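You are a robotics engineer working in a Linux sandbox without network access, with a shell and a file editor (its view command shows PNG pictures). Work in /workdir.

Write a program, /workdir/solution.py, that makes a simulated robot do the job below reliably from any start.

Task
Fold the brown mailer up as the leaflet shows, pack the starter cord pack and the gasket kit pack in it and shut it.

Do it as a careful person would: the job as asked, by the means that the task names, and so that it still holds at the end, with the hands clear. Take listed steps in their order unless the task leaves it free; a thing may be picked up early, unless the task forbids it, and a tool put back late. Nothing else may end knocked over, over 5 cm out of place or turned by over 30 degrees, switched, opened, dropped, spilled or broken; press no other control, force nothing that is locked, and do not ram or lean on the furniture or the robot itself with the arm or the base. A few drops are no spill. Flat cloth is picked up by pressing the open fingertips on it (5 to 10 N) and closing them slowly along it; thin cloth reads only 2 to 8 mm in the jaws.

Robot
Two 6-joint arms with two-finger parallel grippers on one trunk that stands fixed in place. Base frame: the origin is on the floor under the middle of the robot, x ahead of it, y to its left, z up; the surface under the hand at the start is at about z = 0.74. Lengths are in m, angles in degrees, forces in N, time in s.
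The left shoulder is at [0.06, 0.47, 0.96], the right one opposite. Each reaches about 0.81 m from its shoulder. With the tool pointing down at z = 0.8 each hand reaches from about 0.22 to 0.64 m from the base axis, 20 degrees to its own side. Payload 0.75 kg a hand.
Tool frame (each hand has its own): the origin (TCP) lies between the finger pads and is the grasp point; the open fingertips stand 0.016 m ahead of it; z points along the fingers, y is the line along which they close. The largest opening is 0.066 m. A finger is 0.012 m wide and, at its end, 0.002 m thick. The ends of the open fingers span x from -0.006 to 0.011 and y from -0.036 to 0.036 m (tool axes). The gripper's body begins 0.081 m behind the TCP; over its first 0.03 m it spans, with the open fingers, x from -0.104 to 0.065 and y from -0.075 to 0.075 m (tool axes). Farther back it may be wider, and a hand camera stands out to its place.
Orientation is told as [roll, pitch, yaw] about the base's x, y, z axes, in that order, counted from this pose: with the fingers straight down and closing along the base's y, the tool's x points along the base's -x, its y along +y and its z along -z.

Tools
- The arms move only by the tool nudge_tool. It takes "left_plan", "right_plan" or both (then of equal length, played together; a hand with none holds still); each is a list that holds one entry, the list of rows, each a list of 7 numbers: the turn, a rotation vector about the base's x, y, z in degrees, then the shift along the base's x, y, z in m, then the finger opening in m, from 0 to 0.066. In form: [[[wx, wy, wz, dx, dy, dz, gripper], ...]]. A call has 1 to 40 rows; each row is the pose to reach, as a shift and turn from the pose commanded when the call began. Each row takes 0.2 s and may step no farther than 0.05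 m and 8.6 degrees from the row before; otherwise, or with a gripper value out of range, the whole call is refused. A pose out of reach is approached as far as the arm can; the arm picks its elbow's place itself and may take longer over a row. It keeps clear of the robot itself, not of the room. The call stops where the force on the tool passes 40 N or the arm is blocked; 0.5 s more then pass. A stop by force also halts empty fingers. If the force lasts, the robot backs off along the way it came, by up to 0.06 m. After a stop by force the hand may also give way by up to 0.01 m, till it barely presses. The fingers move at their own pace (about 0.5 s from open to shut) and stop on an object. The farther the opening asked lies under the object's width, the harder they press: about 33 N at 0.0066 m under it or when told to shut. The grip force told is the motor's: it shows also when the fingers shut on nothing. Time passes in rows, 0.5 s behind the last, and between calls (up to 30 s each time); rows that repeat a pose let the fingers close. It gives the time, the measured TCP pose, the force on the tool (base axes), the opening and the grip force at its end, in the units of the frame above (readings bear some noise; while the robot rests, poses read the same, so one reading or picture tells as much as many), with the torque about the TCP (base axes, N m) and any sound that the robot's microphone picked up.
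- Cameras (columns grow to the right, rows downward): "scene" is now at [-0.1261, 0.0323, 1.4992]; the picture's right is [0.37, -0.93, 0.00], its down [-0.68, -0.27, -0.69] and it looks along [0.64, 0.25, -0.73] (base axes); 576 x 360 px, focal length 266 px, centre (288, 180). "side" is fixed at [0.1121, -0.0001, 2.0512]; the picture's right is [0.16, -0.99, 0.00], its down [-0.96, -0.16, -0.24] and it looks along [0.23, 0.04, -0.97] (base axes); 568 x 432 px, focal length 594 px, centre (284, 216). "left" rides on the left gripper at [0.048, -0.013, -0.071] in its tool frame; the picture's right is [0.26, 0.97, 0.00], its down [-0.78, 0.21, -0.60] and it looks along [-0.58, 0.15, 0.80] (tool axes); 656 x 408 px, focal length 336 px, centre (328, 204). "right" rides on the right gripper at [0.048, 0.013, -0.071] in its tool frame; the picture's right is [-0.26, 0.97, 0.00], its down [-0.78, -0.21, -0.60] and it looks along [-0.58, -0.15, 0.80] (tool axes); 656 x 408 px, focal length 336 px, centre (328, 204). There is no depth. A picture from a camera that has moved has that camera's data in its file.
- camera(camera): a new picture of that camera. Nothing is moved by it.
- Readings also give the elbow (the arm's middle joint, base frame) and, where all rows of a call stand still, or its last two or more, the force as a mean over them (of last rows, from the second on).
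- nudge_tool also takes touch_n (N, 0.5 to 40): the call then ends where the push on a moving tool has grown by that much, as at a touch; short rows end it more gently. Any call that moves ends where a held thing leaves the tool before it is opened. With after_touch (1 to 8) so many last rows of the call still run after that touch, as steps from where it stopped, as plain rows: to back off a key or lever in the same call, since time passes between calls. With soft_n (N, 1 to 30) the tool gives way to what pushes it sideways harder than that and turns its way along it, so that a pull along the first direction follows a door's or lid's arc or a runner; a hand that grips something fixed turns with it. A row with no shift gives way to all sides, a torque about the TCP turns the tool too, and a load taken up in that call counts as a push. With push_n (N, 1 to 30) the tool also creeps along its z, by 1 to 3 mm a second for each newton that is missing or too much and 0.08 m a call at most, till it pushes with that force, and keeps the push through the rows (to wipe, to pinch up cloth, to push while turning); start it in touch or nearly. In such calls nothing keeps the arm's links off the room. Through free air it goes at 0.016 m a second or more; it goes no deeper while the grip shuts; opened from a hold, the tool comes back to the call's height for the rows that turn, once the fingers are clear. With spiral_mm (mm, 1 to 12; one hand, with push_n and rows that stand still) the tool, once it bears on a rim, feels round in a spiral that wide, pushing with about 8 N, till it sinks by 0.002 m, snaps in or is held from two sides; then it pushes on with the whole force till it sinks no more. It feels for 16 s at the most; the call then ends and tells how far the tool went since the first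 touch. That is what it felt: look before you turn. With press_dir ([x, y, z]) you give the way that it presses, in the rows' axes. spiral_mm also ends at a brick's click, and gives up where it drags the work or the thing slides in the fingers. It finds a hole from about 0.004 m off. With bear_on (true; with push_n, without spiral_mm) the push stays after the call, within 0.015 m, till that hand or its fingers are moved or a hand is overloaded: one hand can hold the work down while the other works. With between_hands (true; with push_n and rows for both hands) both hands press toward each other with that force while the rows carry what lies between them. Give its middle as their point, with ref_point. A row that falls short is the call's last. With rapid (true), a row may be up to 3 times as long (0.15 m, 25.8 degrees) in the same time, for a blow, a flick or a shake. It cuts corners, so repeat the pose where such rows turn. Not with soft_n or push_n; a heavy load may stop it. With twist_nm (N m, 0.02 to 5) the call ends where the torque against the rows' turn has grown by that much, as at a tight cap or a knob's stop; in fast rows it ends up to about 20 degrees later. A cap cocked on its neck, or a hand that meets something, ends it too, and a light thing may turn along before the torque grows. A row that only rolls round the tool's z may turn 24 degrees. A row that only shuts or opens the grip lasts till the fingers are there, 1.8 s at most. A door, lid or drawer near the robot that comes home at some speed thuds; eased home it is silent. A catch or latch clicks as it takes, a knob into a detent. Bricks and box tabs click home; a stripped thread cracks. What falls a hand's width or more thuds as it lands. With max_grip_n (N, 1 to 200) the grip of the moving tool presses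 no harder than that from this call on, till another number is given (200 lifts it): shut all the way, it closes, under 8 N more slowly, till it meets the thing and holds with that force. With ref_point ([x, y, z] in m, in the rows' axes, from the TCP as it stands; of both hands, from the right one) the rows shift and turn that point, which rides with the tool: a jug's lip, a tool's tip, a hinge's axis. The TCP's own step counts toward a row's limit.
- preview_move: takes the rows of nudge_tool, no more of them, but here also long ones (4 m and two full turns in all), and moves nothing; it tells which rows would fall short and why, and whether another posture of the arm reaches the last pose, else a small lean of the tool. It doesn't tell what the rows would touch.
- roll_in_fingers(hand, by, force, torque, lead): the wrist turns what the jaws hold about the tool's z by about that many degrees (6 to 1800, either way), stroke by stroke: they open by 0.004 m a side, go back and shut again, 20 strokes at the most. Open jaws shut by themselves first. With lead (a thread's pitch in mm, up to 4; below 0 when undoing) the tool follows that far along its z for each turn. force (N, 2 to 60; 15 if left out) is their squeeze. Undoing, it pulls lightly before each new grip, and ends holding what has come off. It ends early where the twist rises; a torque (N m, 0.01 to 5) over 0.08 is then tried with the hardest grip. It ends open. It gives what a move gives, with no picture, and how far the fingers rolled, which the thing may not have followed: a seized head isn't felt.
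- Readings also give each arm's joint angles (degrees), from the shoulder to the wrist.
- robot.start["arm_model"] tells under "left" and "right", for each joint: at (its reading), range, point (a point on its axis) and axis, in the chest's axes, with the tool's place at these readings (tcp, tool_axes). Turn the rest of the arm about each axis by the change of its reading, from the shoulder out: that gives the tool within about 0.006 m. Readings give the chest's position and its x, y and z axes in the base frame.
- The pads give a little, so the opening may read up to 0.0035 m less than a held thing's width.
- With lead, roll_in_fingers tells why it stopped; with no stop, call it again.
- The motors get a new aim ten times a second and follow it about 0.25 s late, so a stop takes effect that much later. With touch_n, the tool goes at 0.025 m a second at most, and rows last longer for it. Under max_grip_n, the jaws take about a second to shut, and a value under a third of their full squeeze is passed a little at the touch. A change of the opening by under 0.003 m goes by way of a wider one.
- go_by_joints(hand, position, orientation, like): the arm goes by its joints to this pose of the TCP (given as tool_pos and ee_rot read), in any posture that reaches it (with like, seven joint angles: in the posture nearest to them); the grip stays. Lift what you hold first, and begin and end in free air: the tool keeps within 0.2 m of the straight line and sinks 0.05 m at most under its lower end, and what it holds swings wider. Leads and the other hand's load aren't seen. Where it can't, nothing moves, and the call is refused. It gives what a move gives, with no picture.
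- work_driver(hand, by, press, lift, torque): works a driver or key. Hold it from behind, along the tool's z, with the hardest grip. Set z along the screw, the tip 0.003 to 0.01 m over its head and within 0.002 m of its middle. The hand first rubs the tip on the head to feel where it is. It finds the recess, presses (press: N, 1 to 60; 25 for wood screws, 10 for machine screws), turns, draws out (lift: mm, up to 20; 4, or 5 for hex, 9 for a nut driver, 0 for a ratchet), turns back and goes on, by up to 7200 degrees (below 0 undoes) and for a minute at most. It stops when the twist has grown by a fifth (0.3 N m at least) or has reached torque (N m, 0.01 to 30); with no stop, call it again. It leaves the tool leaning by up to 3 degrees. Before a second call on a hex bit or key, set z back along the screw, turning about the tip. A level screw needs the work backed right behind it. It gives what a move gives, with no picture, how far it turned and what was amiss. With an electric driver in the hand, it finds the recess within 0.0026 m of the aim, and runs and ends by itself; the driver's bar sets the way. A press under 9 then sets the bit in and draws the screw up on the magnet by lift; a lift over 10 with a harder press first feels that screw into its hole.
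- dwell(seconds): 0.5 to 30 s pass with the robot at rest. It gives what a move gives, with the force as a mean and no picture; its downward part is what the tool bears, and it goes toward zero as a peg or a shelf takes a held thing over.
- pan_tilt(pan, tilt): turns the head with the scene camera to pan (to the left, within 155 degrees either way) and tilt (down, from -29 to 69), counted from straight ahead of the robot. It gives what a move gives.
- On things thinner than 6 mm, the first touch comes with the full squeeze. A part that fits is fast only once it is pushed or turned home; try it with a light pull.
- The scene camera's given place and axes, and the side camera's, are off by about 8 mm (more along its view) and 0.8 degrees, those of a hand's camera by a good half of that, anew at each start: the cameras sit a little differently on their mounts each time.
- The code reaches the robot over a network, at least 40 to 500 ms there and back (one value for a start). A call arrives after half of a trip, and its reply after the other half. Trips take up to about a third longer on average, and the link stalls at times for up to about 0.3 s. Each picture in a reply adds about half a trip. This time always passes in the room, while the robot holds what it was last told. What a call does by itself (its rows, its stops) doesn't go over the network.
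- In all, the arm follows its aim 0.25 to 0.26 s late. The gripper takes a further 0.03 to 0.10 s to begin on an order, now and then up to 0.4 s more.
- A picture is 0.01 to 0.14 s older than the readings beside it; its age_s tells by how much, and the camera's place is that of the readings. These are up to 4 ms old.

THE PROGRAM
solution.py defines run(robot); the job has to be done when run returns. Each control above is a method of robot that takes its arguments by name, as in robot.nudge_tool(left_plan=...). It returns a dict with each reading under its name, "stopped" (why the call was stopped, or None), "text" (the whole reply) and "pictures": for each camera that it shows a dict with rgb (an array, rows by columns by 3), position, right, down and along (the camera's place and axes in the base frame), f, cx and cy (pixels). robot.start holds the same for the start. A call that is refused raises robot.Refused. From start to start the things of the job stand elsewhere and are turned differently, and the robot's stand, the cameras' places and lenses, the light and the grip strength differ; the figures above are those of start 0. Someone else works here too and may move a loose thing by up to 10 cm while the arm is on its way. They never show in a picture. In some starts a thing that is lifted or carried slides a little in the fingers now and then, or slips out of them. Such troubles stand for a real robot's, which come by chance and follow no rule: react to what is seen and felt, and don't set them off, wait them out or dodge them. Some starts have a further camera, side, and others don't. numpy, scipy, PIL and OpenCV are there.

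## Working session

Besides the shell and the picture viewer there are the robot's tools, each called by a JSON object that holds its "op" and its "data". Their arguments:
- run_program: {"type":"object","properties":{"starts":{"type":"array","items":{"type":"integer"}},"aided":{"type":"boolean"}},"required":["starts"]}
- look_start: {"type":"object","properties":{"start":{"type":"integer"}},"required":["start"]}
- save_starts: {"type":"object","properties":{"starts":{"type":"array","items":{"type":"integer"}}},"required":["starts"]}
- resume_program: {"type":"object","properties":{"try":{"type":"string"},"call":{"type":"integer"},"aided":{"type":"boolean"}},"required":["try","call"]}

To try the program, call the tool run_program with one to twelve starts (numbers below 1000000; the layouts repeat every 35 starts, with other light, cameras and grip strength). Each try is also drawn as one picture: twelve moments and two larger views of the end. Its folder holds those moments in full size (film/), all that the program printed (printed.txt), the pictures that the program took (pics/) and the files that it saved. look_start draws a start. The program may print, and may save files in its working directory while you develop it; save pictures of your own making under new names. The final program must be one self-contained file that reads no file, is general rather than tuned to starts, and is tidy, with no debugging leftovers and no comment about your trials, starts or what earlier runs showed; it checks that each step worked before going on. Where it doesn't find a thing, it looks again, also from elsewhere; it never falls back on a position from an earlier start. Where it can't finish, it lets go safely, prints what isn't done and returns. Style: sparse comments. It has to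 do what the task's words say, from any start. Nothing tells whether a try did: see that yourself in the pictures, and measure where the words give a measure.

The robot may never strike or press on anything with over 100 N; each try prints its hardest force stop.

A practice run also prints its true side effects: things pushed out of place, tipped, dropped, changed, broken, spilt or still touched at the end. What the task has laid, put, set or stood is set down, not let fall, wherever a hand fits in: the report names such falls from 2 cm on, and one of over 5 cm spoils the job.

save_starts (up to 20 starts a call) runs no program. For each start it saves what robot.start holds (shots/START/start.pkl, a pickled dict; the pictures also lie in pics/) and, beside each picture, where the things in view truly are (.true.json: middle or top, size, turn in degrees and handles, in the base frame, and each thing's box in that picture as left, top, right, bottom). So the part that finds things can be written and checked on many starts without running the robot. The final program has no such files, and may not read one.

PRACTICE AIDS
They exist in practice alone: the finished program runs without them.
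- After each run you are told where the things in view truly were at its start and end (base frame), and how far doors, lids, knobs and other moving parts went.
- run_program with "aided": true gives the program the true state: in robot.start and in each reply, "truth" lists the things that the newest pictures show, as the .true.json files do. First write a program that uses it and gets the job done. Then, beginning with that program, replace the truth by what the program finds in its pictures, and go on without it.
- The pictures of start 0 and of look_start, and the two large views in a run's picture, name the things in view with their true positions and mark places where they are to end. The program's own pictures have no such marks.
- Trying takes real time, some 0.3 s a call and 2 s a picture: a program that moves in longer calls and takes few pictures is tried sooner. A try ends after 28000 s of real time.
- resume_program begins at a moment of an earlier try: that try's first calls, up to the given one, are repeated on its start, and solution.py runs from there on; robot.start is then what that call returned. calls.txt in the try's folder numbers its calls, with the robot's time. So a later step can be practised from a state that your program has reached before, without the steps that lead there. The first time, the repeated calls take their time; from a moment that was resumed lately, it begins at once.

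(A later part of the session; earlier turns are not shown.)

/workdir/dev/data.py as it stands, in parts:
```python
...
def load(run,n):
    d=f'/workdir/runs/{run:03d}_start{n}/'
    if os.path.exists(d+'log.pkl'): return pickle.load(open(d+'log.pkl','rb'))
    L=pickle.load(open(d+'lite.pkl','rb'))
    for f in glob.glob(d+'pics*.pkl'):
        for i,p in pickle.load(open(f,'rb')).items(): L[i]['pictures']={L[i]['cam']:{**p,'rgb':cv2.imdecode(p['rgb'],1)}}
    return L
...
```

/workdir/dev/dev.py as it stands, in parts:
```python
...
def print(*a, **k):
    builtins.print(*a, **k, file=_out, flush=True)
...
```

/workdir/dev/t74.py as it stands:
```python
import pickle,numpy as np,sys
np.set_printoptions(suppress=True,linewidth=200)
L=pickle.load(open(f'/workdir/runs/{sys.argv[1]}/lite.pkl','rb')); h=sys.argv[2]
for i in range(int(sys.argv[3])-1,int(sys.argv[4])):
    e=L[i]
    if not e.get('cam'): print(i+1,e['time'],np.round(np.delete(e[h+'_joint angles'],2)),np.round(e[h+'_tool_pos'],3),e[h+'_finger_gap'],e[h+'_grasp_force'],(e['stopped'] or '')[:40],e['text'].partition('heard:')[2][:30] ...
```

```bash
cd /workdir/runs; ls | tail -3; cut -c1-230 070_start3522/out.txt
```

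```text
068_start3529
069_start3518
070_start3522
resumed 068_start3522 326 748.6 752.7
#328 start front=85.4 back=84.0 lid=0.0 outerL=88.9 topL=87.9 innerL=75.7 l tip (-6,98,19) push (2,-4,-9) F34 g27 box(3,1,-1) back=84 bearL=89 bearR=91 fearL=89 fearR=87 front=85 innerL=76 outerL=89 topL=88 
#329 squeezed front=85.3 back=83.8 lid=0.0 outerL=89.9 topL=70.2 innerL=109.9 l tip (-9,95,18) push (-1,-0,1) F9 g8 box(1,1,0) innerL=110 topL=70 
#331 pushed front=85.3 back=83.8 lid=0.0 outerL=90.3 topL=76.0 innerL=104.2 l tip (-7,95,13) push (2,-3,-8) F13 g9 box(1,1,0) innerL=104 topL=76 
#335 astride front=85.3 back=83.8 lid=0.2 outerL=89.9 topL=79.9 innerL=100.5 l tip (-7,94,11) push (1,-2,-6) F10 g9 box(1,0,0) innerL=100 topL=80 
#336 gripped front=85.3 back=83.7 lid=0.1 outerL=89.9 topL=79.9 innerL=100.5 l tip (-7,94,11) push (1,-2,-6) F11 g9 box(1,0,0)  
#337 upright front=85.3 back=86.6 lid=4.1 outerL=89.7 topL=79.9 innerL=100.4 l tip (-7,93,11) push (1,-2,-5) F10 g9 box(0,-1,-1) back=87 lid=4 
#339 squeezed front=85.3 back=86.9 lid=4.7 outerL=90.0 topL=79.8 innerL=100.6 l tip (-12,96,16) push (1,-1,1) F14 g8 box(-5,2,-1) t2  
#341 pushed front=85.3 back=87.0 lid=3.8 outerL=90.0 topL=79.8 innerL=100.5 l tip (-9,93,11) push (2,-2,-6) F17 g9 box(-2,-2,-1)  
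#342 squeezed front=85.3 back=87.1 lid=4.2 outerL=90.0 topL=79.6 innerL=100.7 l tip (-12,96,16) push (1,-0,1) F14 g9 box(-4,2,-1) t1  
#344 pushed front=85.3 back=87.2 lid=3.3 outerL=89.8 topL=79.6 innerL=100.7 l tip (-9,93,11) push (2,-2,-6) F15 g9 box(-2,-2,-1)  
DONE 795.8
```

```bash
cd /workdir/dev; python3 t74.py 070_start3522 left 327 344; python3 - <<'E'
import pickle
L=pickle.load(open('/workdir/runs/070_start3522/lite.pkl','rb'))
for i in range(328,336):
    e=L[i]; A={t['name'][13:]:t['now'] for t in e.get('truth') or [] if 'now' in t}
    print(i+1,e['time'],A.get('left wall top'),A.get('left inner wall'),[l for l in e['text'].splitlines() if 'heard' in l or 'click' in l])
L=pickle.load(open('/workdir/runs/068_start3522/lite.pkl','rb'))
print([(i+1,e['text'].partition('heard:')[2][:20]) for i,e in enumerate(L) if 'heard' in e['text']])
E
```

```text
327 749.5 [  58.   41.   87.  -25.   46. -107.] [0.381 0.074 0.773] 0.0267 0.8  
328 750.5 [  58.   41.   87.  -25.   46. -107.] [0.381 0.074 0.773] 0.0267 0.2  
329 753.7 [  57.   39.   92.  -24.   41. -108.] [0.377 0.081 0.773] 0.0081 23.9  
330 755.6 [  57.   39.   91.  -23.   42. -109.] [0.377 0.08  0.773] 0.0089 8.8  
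331 758.0 [  57.   40.   92.  -24.   40. -108.] [0.378 0.08  0.768] 0.009 8.4  
332 760.2 [  57.   40.   92.  -24.   40. -108.] [0.378 0.079 0.767] 0.009 8.9  
333 770.2 [  57.   40.   92.  -24.   40. -108.] [0.378 0.079 0.766] 0.009 8.4   click, click
334 774.8 [  57.   40.   92.  -24.   40. -108.] [0.378 0.079 0.766] 0.009 8.5  
335 776.4 [  57.   40.   92.  -24.   40. -108.] [0.378 0.079 0.766] 0.009 8.8  
336 778.0 [  57.   40.   92.  -24.   40. -108.] [0.378 0.079 0.766] 0.009 8.3  
337 779.5 [  57.   40.   92.  -24.   40. -108.] [0.378 0.079 0.766] 0.009 8.9  
339 783.5 [  57.   39.   92.  -23.   41. -109.] [0.374 0.082 0.771] 0.0085 23.8  
340 785.4 [  57.   39.   91.  -24.   41. -108.] [0.376 0.081 0.771] 0.0088 7.6  
341 787.8 [  57.   40.   91.  -24.   40. -108.] [0.377 0.078 0.766] 0.0088 8.5  
342 791.4 [  57.   39.   92.  -24.   42. -108.] [0.374 0.081 0.771] 0.0086 24.1  
343 793.4 [  57.   39.   92.  -24.   41. -108.] [0.376 0.081 0.772] 0.0091 8.4  
344 795.8 [  57.   40.   92.  -24.   40. -108.] [0.377 0.078 0.766] 0.0091 8.3  
329 753.7 70.2 109.9 []
330 755.6 70.4 109.7 []
331 758.0 76.0 104.2 []
332 760.2 77.3 103.0 []
333 770.2 79.9 100.5 ['heard: click, click']
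334 774.8 79.9 100.5 []
335 776.4 79.9 100.5 []
336 778.0 79.9 100.5 []
[]
```

```bash
cd /workdir/runs; awk '/pack the starter/,0' 068_start3521/out.txt | cut -c1-170 | head -70; cat 068_start3521/printed.txt | tail -5 | cut -c1-400; awk '/raise the front/,/fold the ears/' 068_start3516/out.txt | cut -c1-130 | tail -42
```

```text
== #423 8 pack the starter cord t=885
#430 OBS search:ready (390,-3,-0) 0.81  outerL outerR 
   pack 1 False 
   pack 1 False 
#438 OBS search:ready (389,-3,-0) 0.82  outerR 
#443 OBS pick:pack (389,-3,-0) 0.80  
#445 gripped l tip (74,402,9) push (-1,0,-0) F10 g50   
#451 OBS pack:<lambda> (390,-3,-0) 0.74  
#451 held 0.92 0.0062 2.6 l tip (4,35,94) push (0,-1,1) F6 g50   
#453 down l tip (8,33,18) push (1,-2,-2) F6 g50   
#463 OBS review:until (389,0,-1) 0.84  
== #463 9 pack the gasket kit t=944
#467 OBS search:ready (389,0,-1) 0.84  
#472 OBS pick:pack (389,-0,-1) 0.86  
#474 gripped r tip (143,-292,9) push (-1,-0,-1) F17 g48   
#476 STOP stopped in row 29 (right hand): the held thing left the tool; the commanded pose is now the measured one
Trying again: the right hand was stopped
#486 OBS review:until (389,-0,-1) 0.84  
#490 OBS search:ready (389,0,-1) 0.85  
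   pack -1 False 
   pack -1 (380,-25,-1) 
#495 OBS pick:pack (374,25,1) 0.82  
   pack -1 (368,0,2) 
#500 OBS pick:pack (342,47,5) 0.82  
   pack -1 (338,22,6) 
#505 OBS pick:pack (303,69,9) 0.77  lid 
   pack -1 (301,44,11) 
#510 OBS pick:pack (260,87,13) 0.80  
   pack -1 (260,62,15) 
Trying again: the pack isn't where it was
#518 OBS review:until (250,88,12) 0.75 back=85 tuck=17 wingL=10 wingR=9 
   pack 1 (249,122,-167) 
== #518 10 crease the tuck flap t=1014
#519 STOP out of reach
Trying again: the left hand was stopped
#529 OBS review:until (250,88,12) 0.75  
#530 STOP out of reach
Trying again: the left hand was stopped
#540 OBS review:until (250,88,12) 0.75  
#541 STOP out of reach
Trying again: the left hand was stopped
#551 OBS review:until (250,88,12) 0.75  
#552 STOP out of reach
Trying again: the left hand was stopped
#562 OBS review:until (250,88,12) 0.75  
FAILED until:1497 < centre:1539 < until:1485 < crease:1578 < devrun:1690 Failed('several tries had no effect')
== #75 2 raise the front wall t=144
#80 OBS pick:park (287,16,22) 0.94  
#82 gripped l tip (237,207,8) push (-0,0,1) F11 g50   
#85 down l tip (275,303,7) push (-1,-0,2) F7 g50   
#93 OBS review:until (287,16,22) 0.95  
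#98 OBS pick:park (287,16,22) 0.95  
#100 gripped r tip (15,-308,10) push (1,-0,-2) F12 g48   
#103 down r tip (104,-378,10) push (1,-0,-2) F8 g48   
#111 OBS review:until (287,16,22) 0.95  
#117 OBS confirm:drag (287,16,22) 0.81  
#129 OBS review:until (329,22,36) 0.96  
#134 OBS confirm:hold (328,22,36) 0.86  
#139 OBS wall:<lambda> (328,23,36) 0.94  
#142 pushed r tip (-83,-140,-1) push (-1,7,-2) F17 g66   
#143 lifted r tip (-83,-118,41) push (1,4,-6) F8 g66   
#147 OBS wall:<lambda> (326,25,35) 0.86 fearR=26 
#150 gripped r tip (-88,-106,21) push (0,0,-1) F10 g2   
#154 front r tip (-23,-125,33) push (-1,1,-4) F21 g3   
#156 return r tip (-45,-126,31) push (-0,-1,2) F15 g2   
#158 off r tip (-41,-172,69) push (-1,-1,2) F6 g40   
#164 OBS review:until (361,24,23) 0.91 front=86 fearR=-0 
== #164 3 raise the back wall t=313
#169 OBS confirm:hold (362,24,23) 0.91  
#174 OBS wall:<lambda> (361,24,23) 0.90  
#177 pushed l tip (84,138,-0) push (-1,-6,-2) F18 g66   
#178 lifted l tip (83,115,39) push (-0,-1,-1) F13 g66   
#182 OBS wall:<lambda> (363,21,21) 0.92 bearL=26 
Trying again: the left hand can't reach [0.4  0.2  0.82]
#189 OBS review:until (363,21,21) 0.91 back=0 bearL=25 
#195 OBS confirm:slide (363,22,21) 0.92  
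#197 gripped r tip (-59,-39,36) push (0,-0,1) F10 g2   
#200 slid r tip (-62,-37,83) push (-2,-1,4) F7 g30   
#206 OBS review:until (339,20,35) 0.94  
#211 OBS confirm:hold (339,20,35) 0.93  
#216 OBS wall:<lambda> (339,20,35) 0.93  
#220 gripped l tip (89,105,20) push (0,1,1) F7 g2   
#224 back l tip (113,26,31) push (-0,-6,-6) F8 g3   
#226 return l tip (129,22,34) push (-0,-0,-0) F12 g2   
#228 off l tip (146,65,71) push (0,-0,0) F10 g40   
#234 OBS review:until (363,7,-9) 0.90 back=84 bearL=5 back 
== #234 4 fold the ears in t=453
```

```bash
cd /workdir/runs; for d in 06[678]_*; do echo "$d $(grep -h ' held ' $d/out.txt | grep -v STOP| awk '{print $3,$4,$5}' | tr '\n' '|')"; done; cd ../dev; python3 t74.py 068_start3521 right 472 478; python3 t74.py 068_start3521 left 444 453; cat ../runs/068_start3521/calls.txt | sed -n 474,477p; ls ../runs/068_start3521
```

```text
066_start1 held (327,-27,-35) |held (344,-22,-32) |held inside (394,1,1)|held inside (392,2,1)|held inside (392,-1,-0)|
066_start10 held (332,24,35) |held (344,23,32) |held inside (393,1,1)|held inside (391,3,1)|held inside (389,2,1)|
066_start12 held (334,29,35) |held (345,20,32) |held inside (395,3,-1)|held inside (394,5,0)|held inside (394,2,-1)|
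066_start15 held (335,-11,-36) |held (345,-21,-31) |held inside (377,5,4)|held inside (393,0,-0)|held inside (390,0,-0)|held inside (390,-1,1)|
066_start20 held (338,-16,-35) |held (345,-22,-31) |held inside (393,-0,1)|held inside (392,-0,1)|held inside (391,-2,2)|
066_start31 held (328,20,36) |held (346,21,31) |held inside (395,3,-1)|held inside (393,5,0)|held inside (390,5,0)|
067_start13 0.94 0.0026 0.8|0.96 0.0030 0.3|
067_start14 0.93 0.0037 0.3|0.97 0.0037 0.3|
067_start3 0.92 0.0059 1.4|0.96 0.0027 0.7|
067_start5 0.93 0.0052 0.6|0.97 0.0042 0.5|
067_start7 0.96 0.0031 0.6|0.94 0.0039 0.4|
067_start9 0.93 0.0038 1.2|0.95 0.0030 0.3|
068_start3516 0.93 0.0035 0.6|0.97 0.0046 0.7|
068_start3518 
068_start3519 0.93 0.0042 0.6|0.97 0.0046 0.4|
068_start3521 0.92 0.0062 2.6|
068_start3522 
068_start3523 
068_start3524 0.91 0.0039 0.6|0.91 0.0029 0.9|
068_start3525 0.95 0.0036 0.2|0.96 0.0035 0.3|
068_start3526 0.93 0.0032 0.7|0.96 0.0022 0.4|
068_start3527 0.97 0.0035 0.8|0.97 0.0056 0.3|
068_start3528 
068_start3529 0.92 0.0031 0.2|0.95 0.0043 0.4|
473 954.6 [19. 50. 68.  4. 69. 19.] [ 0.536 -0.29   0.766] 0.0656 0.1  
474 956.1 [19. 51. 67.  5. 69. 19.] [ 0.538 -0.289  0.765] 0.0482 28.4  
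475 957.3 [19. 43. 65.  4. 80. 20.] [ 0.535 -0.292  0.85 ] 0.0482 29.0  
476 964.6 [  57.   36.   63.   -7.   75. -118.] [ 0.375 -0.029  0.924] 0.0003 22.9 stopped in row 29 (right hand): the held  thud stopped in row 29 (right
477 965.4 [  57.   36.   63.   -7.   76. -118.] [ 0.374 -0.028  0.927] 0.0003 23.3  
478 966.2 [  57.   36.   63.   -7.   75. -118.] [ 0.375 -0.027  0.927] 0.0003 22.7  
444 915.8 [ 8. 37. 95.  4. 57.  9.] [0.473 0.403 0.767] 0.0657 0.0  
445 917.2 [ 8. 37. 95.  5. 57.  9.] [0.476 0.402 0.766] 0.0502 28.2  
446 918.4 [ 7. 27. 92.  4. 70. 10.] [0.474 0.402 0.853] 0.0502 28.9  
447 926.0 [  55.   41.   68.   -6.   65. -120.] [0.391 0.033 0.854] 0.0502 28.6  
448 927.2 [  55.   41.   68.   -6.   65. -120.] [0.391 0.034 0.851] 0.0502 28.4  
452 930.2 [  54.   43.   65.   -4.   67. -123.] [0.395 0.032 0.849] 0.0502 28.8  
453 932.4 [  54.   49.   68.   -4.   58. -122.] [0.396 0.033 0.776] 0.0502 28.8  
474 956.1 s nudge_tool
475 957.3 s nudge_tool
476 964.6 s nudge_tool
477 965.4 s go_by_joints
calls.txt
film
film.png
lite.pkl
out.txt
pics
pics0.pkl
pics1.pkl
pics2.pkl
printed.txt
solution.py
```

```bash
cd /workdir/runs; awk '/roll the left/,/roll the right/' 067_start13/out.txt | grep -A14 " down " | cut -c1-170; cd ../dev; python3 t74.py 067_start13 left 322 340 | cut -c1-170;  awk '/roll the left/,/roll the right/' ../runs/067_start5/out.txt | grep -A10 " down " | cut -c1-170; python3 t74.py 067_start5 left 320 338 | cut -c1-170
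```

```text
#349 down l tip (-4,95,22) push (-0,0,0) F8 g26 box(2,-1,0) innerL=61 topL=98 
#351 squeezed l tip (-6,94,25) push (-1,-1,-2) F12 g8 box(1,-1,0) innerL=108 topL=72 
#353 pushed l tip (-6,94,24) push (5,-6,-18) F26 g9 box(1,-1,0)  
#354 squeezed l tip (-7,94,24) push (-1,-1,-2) F12 g9 box(1,-1,0) innerL=104 topL=77 
#356 pushed l tip (-6,94,24) push (5,-6,-18) F26 g9 box(1,-1,0)  
#357 squeezed l tip (-6,94,24) push (-2,-0,-1) F12 g9 box(1,-1,0) innerL=101 topL=80 clickclick
#359 pushed l tip (-6,94,23) push (4,-5,-17) F25 g9 box(1,-1,0)  
#361 off l tip (-33,107,99) push (1,-0,-0) F6 g35 box(1,-1,0)  
#366 OBS review:until (388,-5,1) 0.84 outerL=89 topL=80 innerL=99 
== #366 7 roll the right side t=747
322 651.4 [  39.   27.  102.   12.   48. -142.] [0.381 0.175 0.815] 0.0662 0.5  
323 652.9 [  34.   20.  108.   12.   50. -146.] [0.378 0.214 0.844] 0.0662 0.0  
324 654.0 [  34.   20.  108.   12.   50. -146.] [0.378 0.215 0.844] 0.0662 0.1  
327 657.8 [  23.   22.  123.   45.   35. -155.] [0.368 0.248 0.794] 0.0001 24.3  
328 658.8 [  23.   27.  122.   52.   31. -163.] [0.372 0.247 0.765] 0.0001 24.7  
329 666.6 [  44.   26.   94.   27.   46. -147.] [0.373 0.078 0.869] 0.0001 24.8  
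330 671.4 [  30.   16.  116.   36.   42. -164.] [0.369 0.202 0.851] 0.0001 24.4  
331 675.2 [ 24.  -7. 103.  12.  80. -72.] [0.35  0.296 1.039] 0.0001 24.7  
332 676.0 [ 24.  -7. 103.  12.  80. -72.] [0.351 0.296 1.038] 0.0657 0.1  
333 677.1 [ 24.  -7. 103.  12.  80. -72.] [0.351 0.296 1.038] 0.0657 0.0  
336 682.2 [  30.   17.  117.   37.   40. -158.] [0.368 0.206 0.839] 0.0002 25.2  
337 683.2 [  30.   22.  118.   41.   36. -163.] [0.368 0.204 0.81 ] 0.0002 25.4  
338 690.1 [  45.   26.  103.   26.   31. -150.] [0.372 0.092 0.829] 0.0002 24.9  
339 693.7 [  34.   21.  112.   36.   39. -164.] [0.369 0.168 0.834] 0.0002 25.4  
340 697.4 [ 24.  -7. 103.  12.  80. -72.] [0.35  0.296 1.039] 0.0002 24.3  
#343 down l tip (-3,95,24) push (0,0,0) F5 g28 box(4,-1,-1) innerL=59 topL=97 
#345 squeezed l tip (-11,94,24) push (0,0,-0) F13 g9 box(-2,-0,0) innerL=108 topL=72 
#347 pushed l tip (-7,90,23) push (3,-3,-13) F19 g9 box(0,-5,0) innerL=105 topL=76 
#348 squeezed l tip (-10,93,23) push (-0,1,1) F14 g9 box(-2,-1,0) innerL=102 topL=78 
#350 pushed l tip (-8,91,22) push (4,-3,-13) F19 g9 box(-1,-4,0)  
#351 squeezed l tip (-11,94,24) push (1,-0,-1) F12 g9 box(-3,-0,0) t1  clickclick
#353 pushed l tip (-7,91,21) push (2,-2,-11) F18 g9 box(0,-4,0)  
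#355 off l tip (-33,105,97) push (-1,2,4) F8 g35 box(0,-4,0) innerL=100 
#360 OBS review:until (390,-5,0) 0.83 outerL=89 topL=79 innerL=99 
== #360 7 roll the right side t=745
322 655.1 [  25.   23.  121.   38.   36. -156.] [0.364 0.245 0.786] 0.0 24.0  
323 656.1 [  25.   28.  121.   44.   32. -162.] [0.364 0.245 0.759] 0.0 23.8  
324 664.1 [  46.   28.   93.   20.   47. -151.] [0.369 0.076 0.859] 0.0 23.9  
325 668.7 [  32.   17.  114.   29.   42. -163.] [0.366 0.201 0.844] 0.0 23.8  
326 672.9 [ 24.  -7. 103.  12.  80. -72.] [0.35  0.297 1.04 ] 0.0 23.9  
327 674.3 [ 24.  -7. 103.  12.  80. -72.] [0.351 0.295 1.038] 0.066 0.0  
328 675.4 [ 24.  -6. 103.  12.  80. -72.] [0.351 0.295 1.037] 0.066 0.1  
331 680.7 [  32.   18.  116.   30.   41. -158.] [0.363 0.204 0.834] 0.0 22.9  
332 681.7 [  32.   22.  117.   34.   36. -163.] [0.36  0.202 0.805] 0.0 23.2  
333 688.4 [  48.   27.  102.   18.   32. -153.] [0.365 0.087 0.824] 0.0 23.4  
334 692.1 [  36.   22.  110.   29.   40. -164.] [0.366 0.167 0.827] 0.0 23.5  
335 695.1 [ 24.  -7. 103.  12.  79. -72.] [0.35  0.294 1.038] 0.0 22.7  
336 696.5 [ 24.  -6. 103.  12.  80. -72.] [0.351 0.295 1.035] 0.0661 0.1  
337 697.6 [ 24.  -6. 103.  12.  80. -72.] [0.352 0.295 1.035] 0.0661 0.1  
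```

```bash
cd /workdir/dev; python3 t74.py 067_start13 left 347 361 | cut -c1-170; python3 t74.py 067_start5 left 341 355 | cut -c1-170; python3 t74.py 067_start3 left 323 332 | cut -c1-170; python3 - <<'E'
import pickle
L=pickle.load(open('/workdir/runs/067_start13/lite.pkl','rb'))
for i in (350,351,352): print(i+1,[l for l in L[i]['text'].splitlines() if not l.startswith(('left_','right_','chest','head'))])
E
```

```text
347 710.6 [  42.   27.   99.   30.   42. -152.] [0.375 0.097 0.845] 0.0656 0.1  
348 714.9 [  55.   38.   90.  -17.   46. -106.] [0.379 0.094 0.778] 0.0285 0.9 stopped in row 19 (left hand): the held  
349 715.9 [  55.   38.   90.  -17.   46. -107.] [0.379 0.093 0.778] 0.0259 1.2  
350 716.7 [  55.   38.   90.  -17.   46. -107.] [0.379 0.093 0.778] 0.026 1.3  
351 719.8 [  54.   37.   92.  -17.   45. -107.] [0.376 0.102 0.78 ] 0.0085 19.6  
352 721.6 [  54.   37.   92.  -17.   45. -107.] [0.376 0.102 0.78 ] 0.0085 20.4  
353 723.8 [  54.   37.   92.  -17.   45. -107.] [0.376 0.101 0.78 ] 0.0086 20.3  
354 727.2 [  54.   37.   92.  -17.   45. -108.] [0.376 0.102 0.78 ] 0.0086 19.8  
355 729.0 [  54.   37.   92.  -17.   46. -107.] [0.376 0.102 0.78 ] 0.0086 20.3  
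356 731.2 [  54.   37.   92.  -18.   45. -106.] [0.376 0.101 0.78 ] 0.0086 20.9  
357 734.6 [  54.   37.   92.  -17.   46. -107.] [0.376 0.101 0.779] 0.0086 20.9   click, click stops so far: 1,
358 736.5 [  54.   37.   92.  -17.   46. -107.] [0.376 0.102 0.779] 0.0086 19.6  
359 738.7 [  54.   37.   92.  -18.   45. -106.] [0.376 0.101 0.779] 0.0086 20.6  
360 740.1 [  55.   38.   92.  -16.   45. -107.] [0.369 0.103 0.768] 0.0346 0.1  
361 741.4 [  57.   27.   93.  -14.   55. -109.] [0.348 0.1   0.854] 0.0346 0.1  
341 704.0 [  32.   17.  115.   30.   42. -170.] [0.361 0.202 0.84 ] 0.0661 0.1  
342 708.4 [  44.   28.   98.   23.   43. -157.] [0.367 0.096 0.837] 0.066 0.0  
343 713.0 [  57.   40.   87.  -24.   49. -110.] [0.382 0.085 0.781] 0.0283 1.3 stopped in row 20 (right hand): the forc 
344 714.6 [  57.   40.   87.  -24.   49. -110.] [0.381 0.086 0.779] 0.0292 0.7  
345 717.6 [  57.   38.   92.  -23.   46. -112.] [0.374 0.093 0.78 ] 0.0087 17.8  
346 719.5 [  57.   38.   92.  -23.   46. -112.] [0.374 0.093 0.78 ] 0.0087 18.6  
347 721.7 [  57.   38.   92.  -24.   44. -111.] [0.376 0.09  0.78 ] 0.0088 19.1  
348 725.2 [  57.   38.   91.  -23.   46. -112.] [0.374 0.092 0.78 ] 0.0087 19.2  
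349 727.0 [  57.   38.   91.  -23.   46. -112.] [0.374 0.092 0.779] 0.0087 18.7  
350 729.2 [  57.   38.   92.  -24.   45. -111.] [0.376 0.091 0.779] 0.0088 19.1  
351 732.7 [  57.   38.   92.  -23.   46. -112.] [0.373 0.094 0.781] 0.0088 18.8   click, click stops so far: 1,
352 734.5 [  57.   38.   92.  -23.   46. -112.] [0.374 0.094 0.78 ] 0.0087 18.9  
353 736.8 [  57.   38.   92.  -24.   44. -111.] [0.377 0.091 0.778] 0.0088 18.8  
354 738.2 [  57.   38.   92.  -23.   46. -112.] [0.374 0.094 0.782] 0.0347 0.0  
355 739.5 [  59.   28.   92.  -21.   55. -113.] [0.352 0.092 0.854] 0.0347 0.1  
323 700.8 [  44.   28.   98.   26.   41. -157.] [0.37  0.086 0.838] 0.066 0.0  
324 705.2 [  57.   39.   89.  -21.   44. -110.] [0.374 0.076 0.779] 0.0289 1.6 stopped in row 19 (left hand): the held  
325 706.1 [  57.   39.   89.  -21.   44. -110.] [0.374 0.076 0.778] 0.0262 1.1  
326 707.0 [  57.   39.   89.  -21.   44. -110.] [0.374 0.076 0.778] 0.0265 0.6  
327 708.2 [  57.   39.   89.  -22.   47. -110.] [0.374 0.08  0.78 ] 0.0086 31.9 stopped in row 3 (right hand): the force 
328 710.5 [  57.   37.   92.  -21.   42. -112.] [0.372 0.084 0.779] 0.0086 9.7  
329 713.0 [  57.   38.   92.  -22.   40. -111.] [0.374 0.081 0.774] 0.0089 8.8   click, click stops so far: 1,
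330 713.8 [  57.   38.   92.  -22.   40. -111.] [0.374 0.081 0.773] 0.0088 7.5  
331 715.3 [  57.   38.   92.  -20.   43. -112.] [0.367 0.085 0.775] 0.0347 0.1  
332 716.5 [  59.   27.   94.  -18.   52. -113.] [0.347 0.085 0.854] 0.0347 0.1  
351 ['time: 719.8', "left joints allow a turn about the tool's z of: [60.0, -280.0]", 'stops so far: 1, the hardest at 40 N']
352 ['time: 721.6', "left joints allow a turn about the tool's z of: [60.0, -280.0]", 'stops so far: 1, the hardest at 40 N']
353 ['time: 723.8', "left joints allow a turn about the tool's z of: [70.0, -280.0]", 'stops so far: 1, the hardest at 40 N']
```

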